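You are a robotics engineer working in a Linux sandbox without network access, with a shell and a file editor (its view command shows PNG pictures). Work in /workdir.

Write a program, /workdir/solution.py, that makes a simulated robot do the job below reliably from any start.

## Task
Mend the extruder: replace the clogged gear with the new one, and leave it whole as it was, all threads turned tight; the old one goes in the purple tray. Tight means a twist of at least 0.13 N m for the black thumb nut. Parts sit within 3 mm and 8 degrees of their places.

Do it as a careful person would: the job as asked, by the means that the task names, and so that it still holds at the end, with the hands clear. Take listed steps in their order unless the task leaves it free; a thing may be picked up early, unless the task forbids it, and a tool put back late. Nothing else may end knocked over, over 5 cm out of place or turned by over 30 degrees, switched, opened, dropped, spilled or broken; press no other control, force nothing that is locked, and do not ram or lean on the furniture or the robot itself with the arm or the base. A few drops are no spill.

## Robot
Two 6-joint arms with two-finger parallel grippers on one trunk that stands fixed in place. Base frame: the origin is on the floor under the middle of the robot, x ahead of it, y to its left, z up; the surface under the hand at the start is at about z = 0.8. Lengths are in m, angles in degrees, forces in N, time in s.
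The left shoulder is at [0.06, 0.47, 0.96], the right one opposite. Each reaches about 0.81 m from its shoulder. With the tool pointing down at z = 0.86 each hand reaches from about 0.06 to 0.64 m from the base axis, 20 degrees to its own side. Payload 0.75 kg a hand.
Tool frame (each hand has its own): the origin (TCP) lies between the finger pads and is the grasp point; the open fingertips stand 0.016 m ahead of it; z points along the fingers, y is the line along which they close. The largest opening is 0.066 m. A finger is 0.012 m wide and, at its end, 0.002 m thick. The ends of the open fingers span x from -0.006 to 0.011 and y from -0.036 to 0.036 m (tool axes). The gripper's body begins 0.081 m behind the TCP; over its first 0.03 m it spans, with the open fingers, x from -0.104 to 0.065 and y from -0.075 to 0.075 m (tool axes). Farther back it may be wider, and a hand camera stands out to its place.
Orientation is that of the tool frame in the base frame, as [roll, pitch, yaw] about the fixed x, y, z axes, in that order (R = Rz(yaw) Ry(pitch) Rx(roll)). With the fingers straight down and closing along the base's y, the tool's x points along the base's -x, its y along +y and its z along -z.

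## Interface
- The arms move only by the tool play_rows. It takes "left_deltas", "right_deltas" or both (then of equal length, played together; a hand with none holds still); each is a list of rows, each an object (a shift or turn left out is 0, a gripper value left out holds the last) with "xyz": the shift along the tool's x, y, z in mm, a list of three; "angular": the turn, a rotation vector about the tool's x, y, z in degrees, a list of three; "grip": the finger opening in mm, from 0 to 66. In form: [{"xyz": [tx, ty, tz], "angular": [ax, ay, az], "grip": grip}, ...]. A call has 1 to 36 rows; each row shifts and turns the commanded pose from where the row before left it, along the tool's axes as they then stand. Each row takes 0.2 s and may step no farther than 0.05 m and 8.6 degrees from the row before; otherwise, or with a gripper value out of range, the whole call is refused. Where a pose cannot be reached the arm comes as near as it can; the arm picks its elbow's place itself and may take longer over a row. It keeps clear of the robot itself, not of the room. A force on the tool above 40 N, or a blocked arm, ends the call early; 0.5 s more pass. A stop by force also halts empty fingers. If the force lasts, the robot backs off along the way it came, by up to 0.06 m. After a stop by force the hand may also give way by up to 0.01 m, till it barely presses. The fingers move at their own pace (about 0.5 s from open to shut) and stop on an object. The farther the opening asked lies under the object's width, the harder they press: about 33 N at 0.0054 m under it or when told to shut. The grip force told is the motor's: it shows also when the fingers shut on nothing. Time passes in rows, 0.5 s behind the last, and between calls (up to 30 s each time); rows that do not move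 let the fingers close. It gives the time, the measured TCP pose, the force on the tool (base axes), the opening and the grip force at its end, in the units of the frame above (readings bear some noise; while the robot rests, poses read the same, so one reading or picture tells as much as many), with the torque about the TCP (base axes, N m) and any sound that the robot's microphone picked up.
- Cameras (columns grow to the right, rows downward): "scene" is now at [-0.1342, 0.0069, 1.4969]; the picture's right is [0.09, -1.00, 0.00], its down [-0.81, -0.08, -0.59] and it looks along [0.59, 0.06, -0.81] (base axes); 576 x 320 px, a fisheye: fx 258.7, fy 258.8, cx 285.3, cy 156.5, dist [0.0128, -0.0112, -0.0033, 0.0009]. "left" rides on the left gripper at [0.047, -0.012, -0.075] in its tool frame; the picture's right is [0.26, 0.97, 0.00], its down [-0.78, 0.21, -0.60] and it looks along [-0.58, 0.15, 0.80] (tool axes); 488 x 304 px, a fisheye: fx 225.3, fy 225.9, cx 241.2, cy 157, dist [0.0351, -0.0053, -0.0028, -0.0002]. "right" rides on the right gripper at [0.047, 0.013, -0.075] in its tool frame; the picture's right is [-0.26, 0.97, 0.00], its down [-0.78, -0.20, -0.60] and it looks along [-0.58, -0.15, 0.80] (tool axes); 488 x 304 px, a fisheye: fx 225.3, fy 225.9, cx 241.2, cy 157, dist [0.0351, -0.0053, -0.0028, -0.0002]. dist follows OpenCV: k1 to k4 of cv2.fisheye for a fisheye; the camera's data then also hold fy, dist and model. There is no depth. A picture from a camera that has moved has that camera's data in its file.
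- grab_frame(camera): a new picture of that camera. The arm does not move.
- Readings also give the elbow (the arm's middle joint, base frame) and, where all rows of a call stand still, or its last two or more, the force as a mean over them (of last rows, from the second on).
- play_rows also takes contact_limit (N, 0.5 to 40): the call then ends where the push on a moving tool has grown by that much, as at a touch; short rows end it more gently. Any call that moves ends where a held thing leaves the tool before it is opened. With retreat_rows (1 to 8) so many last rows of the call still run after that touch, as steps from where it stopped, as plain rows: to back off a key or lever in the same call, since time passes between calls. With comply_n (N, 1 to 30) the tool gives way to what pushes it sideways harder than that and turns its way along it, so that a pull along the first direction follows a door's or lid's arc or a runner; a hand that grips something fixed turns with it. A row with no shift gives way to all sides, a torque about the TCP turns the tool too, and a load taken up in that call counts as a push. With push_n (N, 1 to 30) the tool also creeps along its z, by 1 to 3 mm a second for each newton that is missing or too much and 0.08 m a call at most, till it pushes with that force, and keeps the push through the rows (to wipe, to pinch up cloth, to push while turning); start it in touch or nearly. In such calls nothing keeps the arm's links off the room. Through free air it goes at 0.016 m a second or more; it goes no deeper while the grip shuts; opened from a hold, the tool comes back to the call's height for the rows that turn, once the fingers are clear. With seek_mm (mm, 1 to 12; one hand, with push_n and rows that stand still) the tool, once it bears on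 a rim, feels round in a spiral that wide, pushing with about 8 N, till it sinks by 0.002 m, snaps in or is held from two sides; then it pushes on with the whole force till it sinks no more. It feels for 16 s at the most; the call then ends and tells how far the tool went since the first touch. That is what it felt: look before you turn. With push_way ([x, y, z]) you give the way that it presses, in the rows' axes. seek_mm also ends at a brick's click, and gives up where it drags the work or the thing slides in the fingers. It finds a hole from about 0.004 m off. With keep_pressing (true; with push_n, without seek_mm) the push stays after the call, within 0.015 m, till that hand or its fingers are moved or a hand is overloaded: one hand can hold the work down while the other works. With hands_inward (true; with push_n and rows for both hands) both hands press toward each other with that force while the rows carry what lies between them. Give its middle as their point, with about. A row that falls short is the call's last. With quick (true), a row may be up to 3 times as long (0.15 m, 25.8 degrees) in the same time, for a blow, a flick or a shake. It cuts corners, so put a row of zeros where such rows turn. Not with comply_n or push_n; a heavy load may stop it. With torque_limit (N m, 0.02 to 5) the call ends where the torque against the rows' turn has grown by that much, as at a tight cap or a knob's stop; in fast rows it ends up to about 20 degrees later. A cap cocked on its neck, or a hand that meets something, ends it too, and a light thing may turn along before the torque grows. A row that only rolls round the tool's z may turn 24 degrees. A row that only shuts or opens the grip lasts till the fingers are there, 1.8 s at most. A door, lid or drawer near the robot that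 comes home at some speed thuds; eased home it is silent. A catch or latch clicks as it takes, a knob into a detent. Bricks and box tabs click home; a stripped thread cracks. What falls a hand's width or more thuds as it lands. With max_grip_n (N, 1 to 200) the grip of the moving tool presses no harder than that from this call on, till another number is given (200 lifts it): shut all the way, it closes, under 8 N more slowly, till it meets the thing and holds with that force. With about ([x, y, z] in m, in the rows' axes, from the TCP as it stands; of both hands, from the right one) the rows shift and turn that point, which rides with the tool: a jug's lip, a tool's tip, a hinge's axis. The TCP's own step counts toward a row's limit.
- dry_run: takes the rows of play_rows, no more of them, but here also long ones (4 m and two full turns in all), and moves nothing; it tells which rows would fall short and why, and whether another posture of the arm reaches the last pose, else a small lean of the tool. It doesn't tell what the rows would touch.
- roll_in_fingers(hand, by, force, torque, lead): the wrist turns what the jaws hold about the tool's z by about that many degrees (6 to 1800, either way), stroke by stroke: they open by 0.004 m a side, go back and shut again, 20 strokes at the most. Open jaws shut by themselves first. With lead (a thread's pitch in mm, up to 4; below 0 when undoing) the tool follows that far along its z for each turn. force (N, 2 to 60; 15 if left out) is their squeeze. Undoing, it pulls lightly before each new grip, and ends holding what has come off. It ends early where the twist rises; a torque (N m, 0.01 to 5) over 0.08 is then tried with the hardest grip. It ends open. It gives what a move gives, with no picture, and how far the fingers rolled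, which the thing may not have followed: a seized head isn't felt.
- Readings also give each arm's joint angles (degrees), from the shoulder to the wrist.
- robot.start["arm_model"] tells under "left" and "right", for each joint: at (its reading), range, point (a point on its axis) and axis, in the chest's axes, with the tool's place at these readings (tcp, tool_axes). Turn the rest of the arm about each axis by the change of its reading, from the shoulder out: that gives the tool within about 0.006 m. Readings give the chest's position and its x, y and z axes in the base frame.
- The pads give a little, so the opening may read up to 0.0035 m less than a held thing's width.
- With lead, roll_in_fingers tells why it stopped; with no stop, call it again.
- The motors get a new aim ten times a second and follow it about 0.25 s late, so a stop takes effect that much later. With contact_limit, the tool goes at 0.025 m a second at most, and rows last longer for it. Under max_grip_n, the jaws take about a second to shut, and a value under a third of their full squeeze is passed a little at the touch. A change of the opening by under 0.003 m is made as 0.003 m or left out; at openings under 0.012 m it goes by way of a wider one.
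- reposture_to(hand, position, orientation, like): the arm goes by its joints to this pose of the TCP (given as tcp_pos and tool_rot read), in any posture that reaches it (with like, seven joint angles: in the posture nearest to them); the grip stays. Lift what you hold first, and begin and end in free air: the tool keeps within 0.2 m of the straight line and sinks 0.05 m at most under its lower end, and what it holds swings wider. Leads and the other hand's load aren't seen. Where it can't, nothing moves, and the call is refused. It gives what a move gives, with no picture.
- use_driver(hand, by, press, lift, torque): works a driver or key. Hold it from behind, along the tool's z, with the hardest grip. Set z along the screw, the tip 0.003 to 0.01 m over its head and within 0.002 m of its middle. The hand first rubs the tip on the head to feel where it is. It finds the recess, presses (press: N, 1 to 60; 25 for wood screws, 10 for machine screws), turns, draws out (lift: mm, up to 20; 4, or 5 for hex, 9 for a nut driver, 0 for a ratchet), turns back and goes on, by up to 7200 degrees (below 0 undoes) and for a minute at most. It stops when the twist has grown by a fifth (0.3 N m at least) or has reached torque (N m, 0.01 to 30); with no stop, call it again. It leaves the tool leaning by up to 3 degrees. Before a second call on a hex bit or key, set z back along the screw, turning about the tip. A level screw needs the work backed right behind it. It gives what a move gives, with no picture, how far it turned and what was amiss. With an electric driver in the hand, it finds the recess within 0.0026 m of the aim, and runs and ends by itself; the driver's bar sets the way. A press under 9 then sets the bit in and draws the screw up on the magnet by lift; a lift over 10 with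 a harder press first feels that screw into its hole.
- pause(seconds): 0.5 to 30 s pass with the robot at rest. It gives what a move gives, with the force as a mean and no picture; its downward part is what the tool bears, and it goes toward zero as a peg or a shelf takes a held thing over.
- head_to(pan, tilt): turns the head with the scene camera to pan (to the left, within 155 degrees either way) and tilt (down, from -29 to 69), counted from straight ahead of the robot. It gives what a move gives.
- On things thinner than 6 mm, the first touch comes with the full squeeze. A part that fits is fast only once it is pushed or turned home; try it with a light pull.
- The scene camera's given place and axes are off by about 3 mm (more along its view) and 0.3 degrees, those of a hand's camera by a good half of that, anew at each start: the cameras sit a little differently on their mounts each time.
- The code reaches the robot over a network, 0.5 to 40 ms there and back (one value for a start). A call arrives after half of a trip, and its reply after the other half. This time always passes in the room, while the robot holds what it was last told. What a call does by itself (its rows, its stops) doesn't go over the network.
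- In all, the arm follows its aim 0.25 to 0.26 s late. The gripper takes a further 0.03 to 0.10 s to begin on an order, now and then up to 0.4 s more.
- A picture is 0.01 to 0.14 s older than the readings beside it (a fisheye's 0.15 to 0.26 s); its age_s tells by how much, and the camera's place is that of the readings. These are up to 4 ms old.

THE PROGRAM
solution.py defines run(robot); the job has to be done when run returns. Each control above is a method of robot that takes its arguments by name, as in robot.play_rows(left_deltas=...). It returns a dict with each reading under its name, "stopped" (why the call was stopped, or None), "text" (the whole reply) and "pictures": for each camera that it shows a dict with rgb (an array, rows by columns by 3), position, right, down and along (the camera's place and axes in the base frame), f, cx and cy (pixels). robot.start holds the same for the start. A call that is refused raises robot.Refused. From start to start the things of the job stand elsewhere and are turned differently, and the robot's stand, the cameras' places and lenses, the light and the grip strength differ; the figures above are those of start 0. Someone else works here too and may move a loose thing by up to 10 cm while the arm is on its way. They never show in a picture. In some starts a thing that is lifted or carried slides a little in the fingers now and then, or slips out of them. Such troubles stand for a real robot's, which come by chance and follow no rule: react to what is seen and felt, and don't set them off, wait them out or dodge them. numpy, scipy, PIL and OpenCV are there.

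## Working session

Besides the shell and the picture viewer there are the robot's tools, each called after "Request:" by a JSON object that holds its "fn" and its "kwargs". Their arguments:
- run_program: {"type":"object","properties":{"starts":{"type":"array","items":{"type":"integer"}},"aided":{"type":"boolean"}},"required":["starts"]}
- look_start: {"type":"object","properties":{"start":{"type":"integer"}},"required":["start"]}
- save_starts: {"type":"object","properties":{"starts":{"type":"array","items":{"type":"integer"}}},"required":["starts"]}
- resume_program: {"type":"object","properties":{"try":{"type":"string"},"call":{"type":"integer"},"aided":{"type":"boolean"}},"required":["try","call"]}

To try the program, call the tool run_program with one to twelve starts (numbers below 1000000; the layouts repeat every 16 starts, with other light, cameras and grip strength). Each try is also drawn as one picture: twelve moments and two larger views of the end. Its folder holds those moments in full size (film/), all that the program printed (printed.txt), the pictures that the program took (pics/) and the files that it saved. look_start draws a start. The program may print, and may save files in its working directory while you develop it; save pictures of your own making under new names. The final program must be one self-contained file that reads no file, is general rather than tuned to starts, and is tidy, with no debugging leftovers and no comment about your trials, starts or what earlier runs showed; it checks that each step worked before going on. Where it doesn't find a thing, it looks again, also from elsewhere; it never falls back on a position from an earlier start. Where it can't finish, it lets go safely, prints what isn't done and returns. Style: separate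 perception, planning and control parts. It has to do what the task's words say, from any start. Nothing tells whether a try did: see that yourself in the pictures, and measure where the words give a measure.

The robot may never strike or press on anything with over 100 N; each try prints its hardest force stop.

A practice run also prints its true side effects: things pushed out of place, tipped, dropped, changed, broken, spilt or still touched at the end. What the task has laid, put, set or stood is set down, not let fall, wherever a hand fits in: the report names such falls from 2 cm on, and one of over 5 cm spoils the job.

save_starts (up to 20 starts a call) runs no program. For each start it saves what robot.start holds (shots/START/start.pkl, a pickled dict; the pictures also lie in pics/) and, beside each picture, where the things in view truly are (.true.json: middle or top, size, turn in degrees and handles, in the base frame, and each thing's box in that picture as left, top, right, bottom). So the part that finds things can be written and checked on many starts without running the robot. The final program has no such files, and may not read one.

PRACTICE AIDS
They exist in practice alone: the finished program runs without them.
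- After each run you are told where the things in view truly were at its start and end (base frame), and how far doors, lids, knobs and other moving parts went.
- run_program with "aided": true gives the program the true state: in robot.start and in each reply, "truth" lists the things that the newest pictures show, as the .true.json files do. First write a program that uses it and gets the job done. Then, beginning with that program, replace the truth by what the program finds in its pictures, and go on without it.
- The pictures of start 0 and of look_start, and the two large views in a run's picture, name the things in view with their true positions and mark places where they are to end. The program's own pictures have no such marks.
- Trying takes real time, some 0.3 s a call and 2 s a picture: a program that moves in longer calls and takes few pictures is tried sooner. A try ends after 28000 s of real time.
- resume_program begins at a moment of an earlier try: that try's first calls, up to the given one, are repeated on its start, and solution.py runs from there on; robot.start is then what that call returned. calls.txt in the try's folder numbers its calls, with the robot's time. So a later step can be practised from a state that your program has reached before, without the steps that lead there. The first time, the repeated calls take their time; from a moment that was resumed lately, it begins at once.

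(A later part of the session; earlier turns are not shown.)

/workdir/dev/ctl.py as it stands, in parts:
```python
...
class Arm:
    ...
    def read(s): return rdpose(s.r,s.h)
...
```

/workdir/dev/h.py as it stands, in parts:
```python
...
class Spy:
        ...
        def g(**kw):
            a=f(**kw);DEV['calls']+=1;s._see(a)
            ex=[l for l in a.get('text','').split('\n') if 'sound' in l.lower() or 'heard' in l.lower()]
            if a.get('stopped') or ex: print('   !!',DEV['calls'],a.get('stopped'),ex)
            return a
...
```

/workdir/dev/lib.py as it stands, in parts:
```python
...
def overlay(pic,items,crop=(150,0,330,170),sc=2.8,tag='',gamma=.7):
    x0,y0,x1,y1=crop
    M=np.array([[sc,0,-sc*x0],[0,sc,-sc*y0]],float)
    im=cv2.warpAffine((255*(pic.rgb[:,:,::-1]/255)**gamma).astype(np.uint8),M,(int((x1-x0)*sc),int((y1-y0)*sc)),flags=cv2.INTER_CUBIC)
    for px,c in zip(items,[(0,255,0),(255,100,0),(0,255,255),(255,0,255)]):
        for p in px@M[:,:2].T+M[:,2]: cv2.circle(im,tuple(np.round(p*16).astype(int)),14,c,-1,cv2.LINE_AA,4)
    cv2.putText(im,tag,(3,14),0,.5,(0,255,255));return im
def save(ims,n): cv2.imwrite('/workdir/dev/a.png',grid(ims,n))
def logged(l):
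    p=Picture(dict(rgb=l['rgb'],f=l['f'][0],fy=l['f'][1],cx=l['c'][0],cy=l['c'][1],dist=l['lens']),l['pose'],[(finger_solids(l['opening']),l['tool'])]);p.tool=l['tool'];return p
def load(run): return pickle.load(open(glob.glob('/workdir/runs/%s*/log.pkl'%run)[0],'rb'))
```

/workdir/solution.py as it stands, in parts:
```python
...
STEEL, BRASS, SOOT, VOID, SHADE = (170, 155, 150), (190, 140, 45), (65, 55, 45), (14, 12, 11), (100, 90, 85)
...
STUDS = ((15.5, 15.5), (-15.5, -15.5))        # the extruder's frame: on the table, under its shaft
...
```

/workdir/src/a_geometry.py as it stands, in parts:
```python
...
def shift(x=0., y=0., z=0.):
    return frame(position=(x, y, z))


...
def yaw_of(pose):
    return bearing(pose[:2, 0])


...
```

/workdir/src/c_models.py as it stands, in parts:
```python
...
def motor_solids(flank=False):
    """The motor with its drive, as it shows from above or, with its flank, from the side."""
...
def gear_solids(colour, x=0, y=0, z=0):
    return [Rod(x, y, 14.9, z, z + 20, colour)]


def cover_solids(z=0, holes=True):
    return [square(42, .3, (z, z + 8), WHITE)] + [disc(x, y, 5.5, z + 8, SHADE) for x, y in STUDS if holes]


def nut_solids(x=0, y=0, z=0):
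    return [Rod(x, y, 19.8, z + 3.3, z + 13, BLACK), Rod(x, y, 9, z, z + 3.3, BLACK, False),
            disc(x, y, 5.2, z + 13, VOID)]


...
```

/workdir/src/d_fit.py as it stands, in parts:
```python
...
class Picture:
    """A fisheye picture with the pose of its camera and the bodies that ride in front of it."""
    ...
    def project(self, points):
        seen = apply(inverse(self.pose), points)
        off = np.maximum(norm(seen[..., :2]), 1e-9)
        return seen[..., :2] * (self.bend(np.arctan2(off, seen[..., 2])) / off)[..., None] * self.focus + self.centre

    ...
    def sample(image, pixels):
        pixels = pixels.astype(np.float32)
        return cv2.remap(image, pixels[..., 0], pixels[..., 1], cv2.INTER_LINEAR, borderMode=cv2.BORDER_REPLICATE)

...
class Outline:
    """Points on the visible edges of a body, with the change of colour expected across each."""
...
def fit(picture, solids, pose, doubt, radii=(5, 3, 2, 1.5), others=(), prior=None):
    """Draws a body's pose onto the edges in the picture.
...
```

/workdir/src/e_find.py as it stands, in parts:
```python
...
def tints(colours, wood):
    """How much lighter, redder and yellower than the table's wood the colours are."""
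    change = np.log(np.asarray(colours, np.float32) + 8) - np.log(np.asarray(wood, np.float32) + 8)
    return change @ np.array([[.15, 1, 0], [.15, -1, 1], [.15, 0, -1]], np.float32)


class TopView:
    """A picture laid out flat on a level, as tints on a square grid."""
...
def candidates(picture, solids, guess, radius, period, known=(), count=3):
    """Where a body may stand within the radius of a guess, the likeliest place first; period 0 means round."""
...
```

```bash
cd /workdir; cat > dev/t16.py <<'E'
exec(open('/workdir/dev/lib.py').read())
ims=[]
for s in (16,20,21,17):
    L=pickle.load(open('/workdir/runs/025_start%d/log.pkl'%s,'rb'))
    sv=pickle.load(open('/workdir/runs/025_start%d/survey.pkl'%s,'rb'))
    print(s,[(t['name'],np.round(np.array(t['centre'])*1000)) for t in sv['truth'] if t['name'] in('new gear','extruder cover')])
    for l in L[-2:]:
        p=logged(l);print('  ',l['tool'][:3,3],{k:np.round(np.array(v[0]['centre'])*1000) for k,v in l['truth'].items() if k in('new gear','extruder cover')})
        pts=[p.project(1000*np.array([t['centre'] for t in sv['truth'] if t['name'] in('new gear','extruder cover')]))]
        ims.append(overlay(p,pts,(0,0,488,304),.8,str(s)))
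save(ims,4)
E
python3 dev/t16.py
```

```text
16 [('new gear', array([485.,  76., 810.])), ('extruder cover', array([427., 122., 869.]))]
   [ 424.49  121.3  1008.07] {'new gear': array([485.,  76., 810.]), 'extruder cover': array([427., 122., 869.])}
   [456.24 102.87 957.23] {'new gear': array([485.,  76., 810.]), 'extruder cover': array([427., 122., 869.])}
20 [('new gear', array([372., 121., 810.])), ('extruder cover', array([406.,  41., 869.]))]
   [ 399.34   50.64 1011.9 ] {'new gear': array([372., 121., 810.]), 'extruder cover': array([406.,  41., 869.])}
   [375.73 119.58 951.16] {'new gear': array([372., 121., 810.]), 'extruder cover': array([406.,  41., 869.])}
21 [('new gear', array([281., 102., 810.])), ('extruder cover', array([437., -25., 869.]))]
   [ 388.13   38.41 1014.5 ] {'new gear': array([281., 102., 810.]), 'extruder cover': array([437., -25., 869.])}
   [278.29 101.   950.94] {'new gear': array([281., 102., 810.]), 'extruder cover': array([437., -25., 869.])}
17 [('new gear', array([417., -56., 810.])), ('extruder cover', array([372.,  73., 869.]))]
   [ 369.13   71.12 1014.89] {'new gear': array([417., -56., 810.]), 'extruder cover': array([372.,  73., 869.])}
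   [363.43  21.25 949.48] {'new gear': array([417., -56., 810.]), 'extruder cover': array([372.,  73., 869.])}
```

View /workdir/dev/a.png

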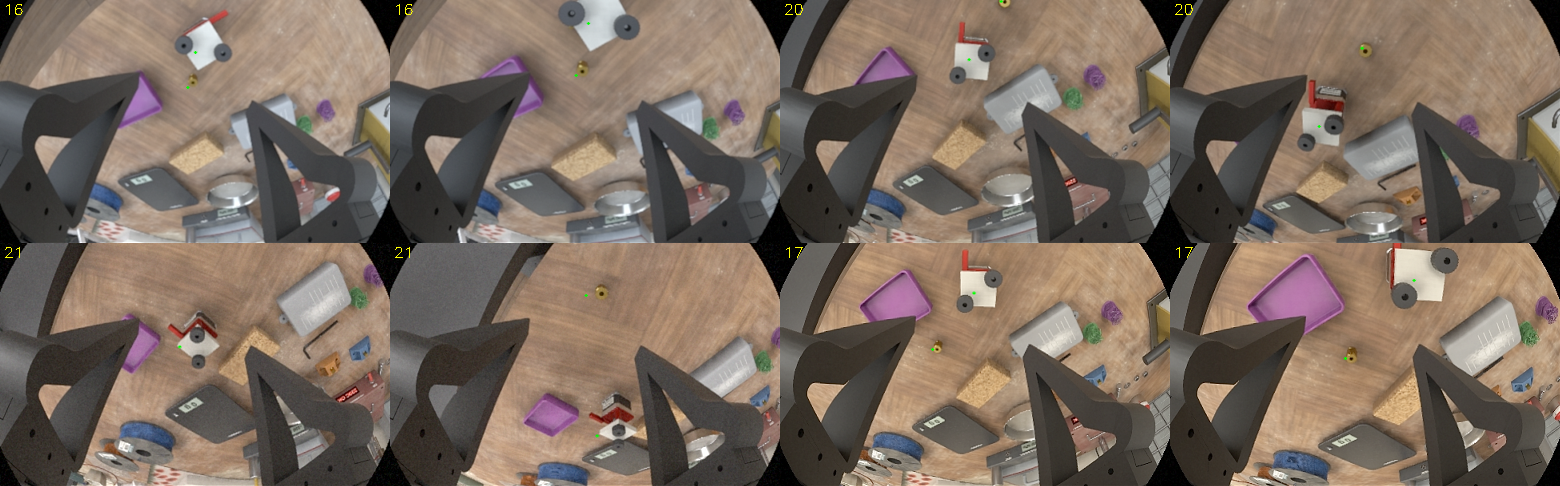

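```bash
cd /workdir; cat > dev/t17.py <<'E'
exec(open('/workdir/dev/lib.py').read())
whole=motor_solids()+cover_solids(65,False)+[s for x,y in STUDS for s in nut_solids(x,y,73)]
ims=[]
for s in (16,17,19,20,21,23):
    L=pickle.load(open('/workdir/runs/025_start%d/log.pkl'%s,'rb'))
    sv=pickle.load(open('/workdir/runs/025_start%d/survey.pkl'%s,'rb'))
    tr={t['name']:t for t in sv['truth'] if 'centre' in t}
    if s==16: print({k:(np.round(np.array(v['centre'])*1000),v.get('yaw')) for k,v in tr.items()})
    p=logged(L[-2]);c=1000*np.array(tr['extruder cover']['centre'])
    t=time.time();r=candidates(p,whole,shift(c[0],c[1],800),110,360)
    T,sh=fit(p,whole,r[0][0],(8,8,6,2,2,8),(6,4,3,2))
    print(s,'motor',[('%.2f'%sc,(P[:2,3]-c[:2]).round(),round(yaw_of(P))) for P,sc in r[:2]],'fit %.2f'%sh,T[:3,3]-[c[0],c[1],800],round(yaw_of(T)),tr['extruder cover']['yaw'],'%.1fs'%(time.time()-t))
    ims.append(overlay(p,[Outline(p,whole,T).pixels],(120,0,360,170),1.5,str(s)))
    if 'new gear' in tr:
        p=logged(L[-1]);g=1000*np.array(tr['new gear']['centre']);G=gear_solids(BRASS)
        r=candidates(p,G,shift(g[0],g[1],800),110,0)
        T,sh=fit(p,G,r[0][0],(8,8,3,.5,.5,.01),(6,4,3,2))
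        print(s,'gear',[('%.2f'%sc,(P[:2,3]-g[:2]).round()) for P,sc in r],'fit %.2f'%sh)
        ims.append(overlay(p,[Outline(p,G,T).pixels],(120,0,360,170),1.5,str(s)))
save(ims,4)
E
python3 dev/t17.py
```

```text
{'extruder motor': (array([426., 130., 839.]), -174.0), 'new gear': (array([485.,  76., 810.]), 22.0), 'extruder cover': (array([427., 122., 869.]), -174.0), 'black thumb nut': (array([413., 105., 880.]), -174.0)}
16 motor [('0.93', array([-3., 12.]), -177), ('0.29', array([-2.,  3.]), 27)] fit 0.83 [-5.23 13.64  2.97] -176 -174.0 3.6s
16 gear [('0.84', array([-4., 11.])), ('0.34', array([152., -26.])), ('0.02', array([156., -27.]))] fit 0.81
17 motor [('0.96', array([-1.,  7.]), -129), ('0.58', array([-2.,  6.]), 63)] fit 0.96 [-3.07  9.77  2.73] -129 -131.0 3.6s
17 gear [('0.79', array([ 2., 10.])), ('0.04', array([117.,  39.])), ('0.04', array([118.,  38.]))] fit 0.77
19 motor [('0.93', array([-8., -2.]), -111), ('0.30', array([199., 169.]), 123)] fit 0.92 [-10.58  -2.85   3.1 ] -113 -114.0 3.5s
19 gear [('0.78', array([-7., -2.])), ('0.09', array([98., -1.])), ('0.09', array([99., -1.]))] fit 0.76
20 motor [('0.95', array([4., 1.]), -132), ('0.64', array([6., 3.]), -141)] fit 0.94 [4.7  3.49 1.99] -131 -133.0 3.6s
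20 gear [('0.80', array([4., 2.])), ('0.07', array([89., 15.])), ('0.06', array([89., 15.]))] fit 0.64
21 motor [('0.88', array([13., 24.]), -81), ('0.60', array([13., 22.]), 99)] fit 0.97 [15.79 27.9  -2.12] -80 -88.0 3.6s
21 gear [('0.81', array([10., 16.])), ('0.36', array([10., 15.])), ('0.09', array([ 88., 100.]))] fit 0.63
23 motor [('0.92', array([ 0., -5.]), -39), ('0.30', array([112., -30.]), -162)] fit 0.88 [ 0.56 -5.12  1.12] -40 -31.0 3.6s
23 gear [('0.77', array([-18., -10.])), ('0.77', array([-19.,  -9.])), ('0.75', array([-18., -10.]))] fit 0.80
```

View /workdir/dev/a.png

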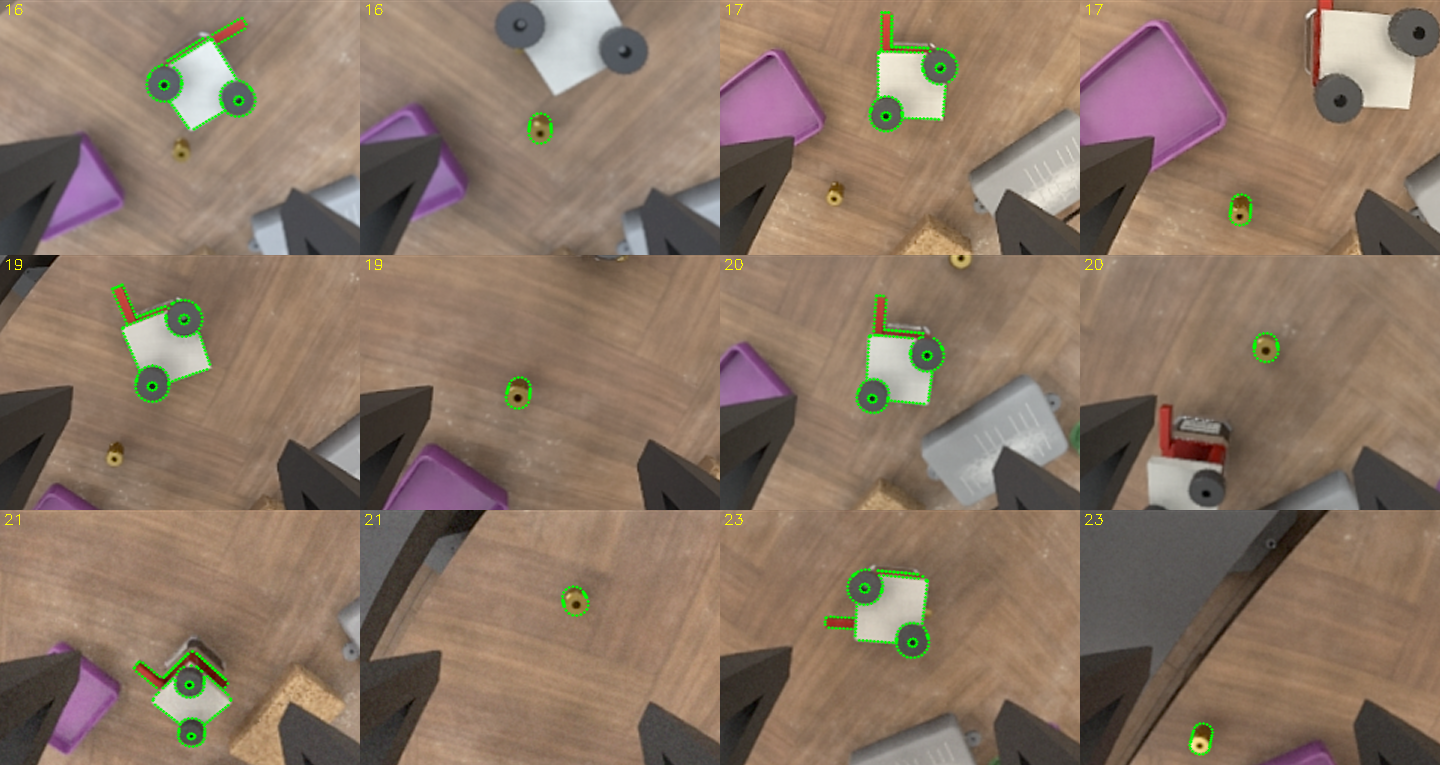

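```bash
cd /workdir; cat dev/e12.py | head -70; echo ----; cat runs/014_start7/printed.txt | cut -c1-220 | head -60
```

```text
@guarded
def run(robot):
    ck=restore('018_start7/ck_gear.pkl');L=Arm(robot,'left');vars(L).update(ck['L'])
    np.set_printoptions(precision=2)
    L.move(shift(z=20)@L.pose)
    rec=[];q0=L.aim_angles.copy();E=np.eye(6)
    for wig in (0,1.5):
        for j,st in ((0,.08),(2,.1),(3,.15),(4,.12)):
            q=q0.copy();sg=1
            for d in [1]*14+[-1]*14:
                q=q+E[j]*st*d;sg=-sg
                L.steer([q+E[5]*wig*sg],still=0);rec.append((wig,j,L.aim_angles.copy(),L.angles.copy(),L.pose.copy(),DEV['last']['clock']))
    pickle.dump(rec,open('rec.pkl','wb'));print(DEV['last']['text'])
----
hover l miss [ 0.7 -0.1 -1.8  0.  -0.   0.1] dq [  9.06  25.19  -9.13   0.   -17.16 -38.3 ] qerr [-0.04  0.18  0.06 -0.04 -0.23  0.01] e [ 0.32  0.1  -0.41  0.19 -0.17 -0.36] 
  look hover res 0.25 [-1.9 -1.9 -0.3 -1.3 -0.9 -9.5]
settle 1 [ 1.3  0.2  0.  -0.  -0.3  0.1]
  look j150 res 0.28 [ 4.1 -0.1  0.5  1.2 -1.  -0. ]
settle 1 [ 0.1  0.9 -0.7  0.4  0.2 -0.2]
  look j75 res 0.26 [-3.2  0.5 -0.2  0.2  0.7  0.4]
settle 1 [ 0.7  0.   1.   0.1 -0.2  0.1]
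  look j0 res 0.30 [-1.6 -0.2 -0.1 -1.4  0.9 -0.7]
settle 1 [ 0.1 -1.   1.   0.   0.  -0. ]
  look j-75 res 0.27 [ 3.5  1.6 -0.1  0.4 -1.4  0.6]
settle 1 [ 0.2  0.8 -0.2 -0.  -0.2  0. ]
  look j-150 res 0.33 [-0.9 -0.8 -0.9  0.2  0.9 -0. ]
settle 2 [-0.8 -0.3 -1.9 -0.   0.3  0.2]
  look s0 res 0.40 [ 0.3  0.4  0.2  0.1  0.  -0. ]
settle 2 [ 0.8  0.3  0.2 -0.  -0.2  0.1]
0 33.7 [0.2, -2.9, 9.7] 0.0183 eotor[355 109 39] y-30 t0 ngear[ 233 -148  10] y-144 t0 eover[359 117 69] y-30 t0 b nut[338 111 80] y-30 t0 b nut[381 123 80] y-90 t0 
    eotor[355 109 39] y-30 t0 ngear[ 233 -148  10] y-144 t0 eover[359 117 69] y-30 t0 b nut[338 111 80] y-30 t0 b nut[381 122 80] y-90 t0
settle 1 [ 0.1 -0.3  0.   0.1 -0.2 -0.2]
  look s1 res 0.45 [ 0.   1.1 -1.1  0.7  0.1  1.5]
1 45.8 [0.0, 0.3, 6.1] 0.0186 eotor[355 109 39] y-30 t0 ngear[ 233 -148  10] y-144 t0 eover[360 116 69] y-30 t0 b nut[339 111 80] y-30 t0 b nut[381 122 81] y-150 t0 
    eotor[355 109 39] y-30 t0 ngear[ 233 -148  10] y-144 t0 eover[360 116 69] y-30 t0 b nut[339 111 80] y-30 t0 b nut[381 122 81] y-150 t0
settle 1 [-0.5  0.2  0.4 -0.   0.1 -0.1]
  look s2 res 0.36 [ 2.4  0.1  0.9  0.3 -0.9 -0.1]
settle 2 [ 0.4  0.1  0.4 -0.  -0.   0.1]
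2 60.2 [1.1, -2.9, 7.3] 0.0183 eotor[356 110 39] y-27 t0 ngear[ 233 -148  10] y-144 t0 eover[360 118 69] y-27 t0 b nut[339 112 80] y-27 t0 b nut[381 125 82] y152 t0 
    eotor[356 111 39] y-27 t0 ngear[ 233 -148  10] y-144 t0 eover[360 118 69] y-27 t0 b nut[339 112 80] y-27 t0 b nut[381 125 82] y152 t0
settle 2 [ 0.4 -1.1  0.2 -0.3 -0.1 -0.1]
  look s3 res 0.44 [-1.5  0.6 -1.  -1.   1.   2.8]
settle 1 [-0.  -0.2  0.4 -0.  -0.  -0. ]
3 74.7 [0.2, -0.3, 6.7] 0.0183 eotor[356 112 39] y-27 t0 ngear[ 233 -148  10] y-144 t0 eover[360 119 69] y-27 t0 b nut[339 112 80] y-27 t0 b nut[381 126 82] y94 t0 
    eotor[356 112 39] y-26 t0 ngear[ 233 -148  10] y-144 t0 eover[360 119 69] y-26 t0 b nut[339 113 80] y-26 t0 b nut[381 126 82] y94 t0
settle 1 [ 0.1  0.3 -0.4 -0.  -0.   0.1]
  look s4 res 0.42 [ 0.4  2.7  0.1  0.7 -0.5  0.5]
settle 1 [-0.  -0.6  0.2  0.1 -0.2 -0.2]
4 88.1 [1.4, -0.3, 5.2] 0.0183 eotor[356 112 39] y-25 t0 ngear[ 233 -148  10] y-144 t0 eover[360 120 69] y-25 t0 b nut[339 113 80] y-25 t0 b nut[381 127 83] y35 t0 
    eotor[356 113 39] y-25 t0 ngear[ 233 -148  10] y-144 t0 eover[360 120 69] y-25 t0 b nut[339 113 80] y-25 t0 b nut[380 128 83] y35 t0
settle 2 [-1.4  0.3  0.2  0.1  0.4 -0.1]
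  look s5 res 0.35 [ 0.3 -0.6  0.5 -0.5 -0.2  1.9]
settle 2 [ 0.5  1.2  0.3 -0.   0.   0.4]
5 103.7 [1.3, -1.7, 7.1] 0.0183 eotor[356 113 39] y-24 t0 ngear[ 233 -148  10] y-144 t0 eover[360 121 69] y-24 t0 b nut[339 113 80] y-24 t0 b nut[380 129 84] y-25 t0 
    eotor[356 114 39] y-24 t0 ngear[ 233 -148  10] y-144 t0 eover[360 122 69] y-24 t0 b nut[340 114 80] y-24 t0 b nut[380 130 84] y-25 t0
settle 2 [ 0.1  0.3 -1.   0.1  0.1  0.2]
  look s6 res 0.36 [ 1.6  2.1  0.7  0.6 -0.6  0.7]
settle 2 [-0.2  0.   0.4 -0.2  0.  -0.1]
6 119.2 [-0.8, 0.3, 4.9] 0.0183 eotor[357 114 39] y-24 t0 ngear[ 233 -148  10] y-144 t0 eover[360 122 69] y-24 t0 b nut[340 114 80] y-24 t0 b nut[381 131 84] y-85 t1 
    eotor[357 115 39] y-23 t0 ngear[ 233 -148  10] y-144 t0 eover[360 123 69] y-23 t0 b nut[340 114 80] y-23 t0 b nut[381 131 84] y-84 t0
settle 1 [ 0.5  0.3  0.   0.1 -0.3 -0.1]
  look s7 res 0.40 [-0.1  1.2  0.7 -0.2  0.4  1.3]
settle 2 [ 0.2 -0.2  0.3 -0.1  0.   0.1]
7 133.7 [-0.9, 1.0, 2.8] 0.0183 eotor[357 115 39] y-22 t0 ngear[ 233 -148  10] y-144 t0 eover[361 123 69] y-22 t0 b nut[340 115 80] y-22 t0 b nut[380 132 84] y-145 t0 
    eotor[357 115 39] y-22 t0 ngear[ 233 -148  10] y-144 t0 eover[361 123 69] y-22 t0 b nut[340 115 80] y-22 t0 b nut[381 132 84] y-144 t0
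settle 2 [ 0.5 -0.4 -0.  -0.   0.   0. ]
  look s8 res 0.39 [-1.3  1.  -1.2  0.3  0.8 -0. ]
8 147.0 [-0.6, 1.3, 3.0] 0.0183 eotor[357 116 39] y-21 t0 ngear[ 233 -148  10] y-144 t0 eover[361 124 69] y-21 t0 b nut[341 115 80] y-21 t0 b nut[380 133 84] y157 t0 
    eotor[358 116 39] y-21 t0 ngear[ 233 -148  10] y-144 t0 eover[361 124 69] y-21 t0 b nut[341 115 80] y-21 t0 b nut[381 132 84] y157 t0
settle 1 [ 0.3 -0.2 -0.3  0.1 -0.1  0.1]
  look s9 res 0.44 [-0.6  0.9 -0.1  0.2  0.5  1.1]
settle 2 [-0.8  0.2 -0.2  0.2  0.1  0.1]
9 161.2 [-0.4, 1.1, 3.9] 0.0186 eotor[358 116 39] y-21 t0 ngear[ 233 -148  10] y-144 t0 eover[361 124 69] y-21 t0 b nut[341 115 80] y-21 t0 b nut[381 133 84] y97 t2 
    eotor[358 116 39] y-21 t0 ngear[ 233 -148  10] y-144 t0 eover[361 124 69] y-21 t0 b nut[341 115 80] y-21 t0 b nut[381 133 84] y97 t0
```

```bash
cd /workdir; cat > dev/t18.py <<'E'
exec(open('/workdir/dev/lib.py').read())
ims=[]
for s in (16,17,19,20,21,23):
    sv=pickle.load(open('/workdir/runs/025_start%d/survey.pkl'%s,'rb'));p=Picture(sv['scene'])
    xs,ys=np.meshgrid(np.arange(850,100,-2.),np.arange(520,-520,-2.),indexing='ij')
    im=Picture.sample(p.rgb,p.project(np.stack([xs,ys,0*xs+800],-1)))[:,:,::-1].astype(np.uint8).copy()
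    for r,c in ((545,(0,255,0)),(300,(0,255,0))): cv2.circle(im,(25,395),r//2,c,1)
    cv2.circle(im,(495,395),370,(0,255,255),1);cv2.putText(im,str(s),(3,14),0,.5,(0,255,255));ims.append(im)
save(ims,3)
E
python3 dev/t18.py
```

```text
(no output)
```

View /workdir/dev/a.png

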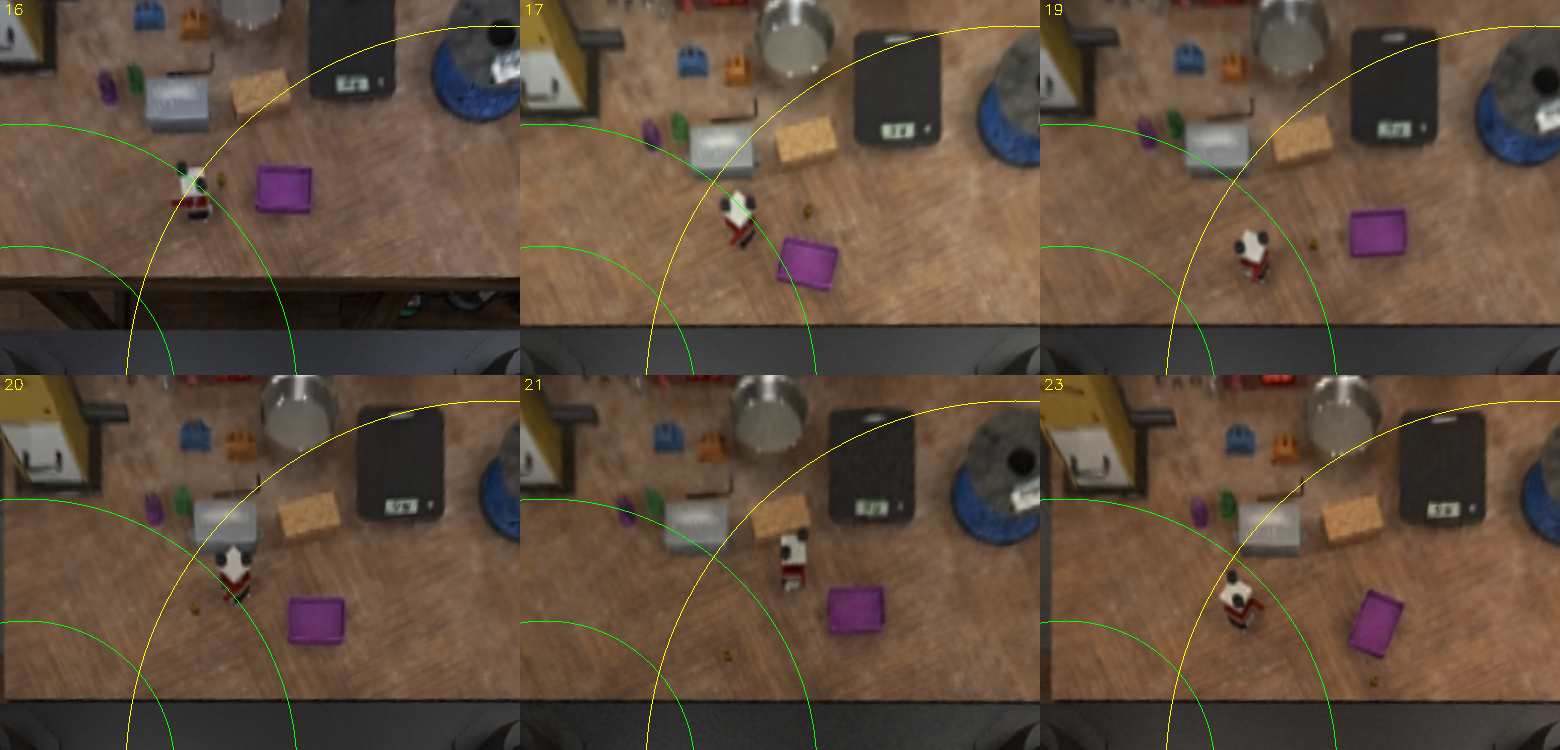

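```bash
cd /workdir; ls runs/024_start7; cat > dev/t19.py <<'E'
exec(open('/workdir/dev/lib.py').read())
ims=[]
for s in (16,17,20,23):
    sv=pickle.load(open('/workdir/runs/025_start%d/survey.pkl'%s,'rb'));p=Picture(sv['scene']);print(sv['mounts'])
    v=TopView(p,(450,0),500,800,5);t=v.tints[::-1,::-1][20:170]
    row=[cv2.applyColorMap(np.clip(128+t[...,i]*k,0,255).astype(np.uint8),cv2.COLORMAP_JET) for i,k in enumerate((128/.3,128/.3,128/.3))]
    ims+=[cv2.resize(r,None,fx=2,fy=2,interpolation=0) for r in row]
save(ims,3)
E
python3 dev/t19.py
```

```text
calls.txt
ck_held.pkl
film
film.png
log.pkl
pics
printed.txt
solution.py
(array([0.34, 1.99, 1.61]), array([-1.  ,  0.11, -0.22]))
(array([-1.44, -2.22,  1.02]), array([ 0.84, -1.15, -0.01]))
(array([-3.63, -1.52,  2.91]), array([ 1.01, -0.6 ,  1.59]))
(array([-1.81, -1.38,  0.26]), array([-0.66, -0.5 ,  3.  ]))
```

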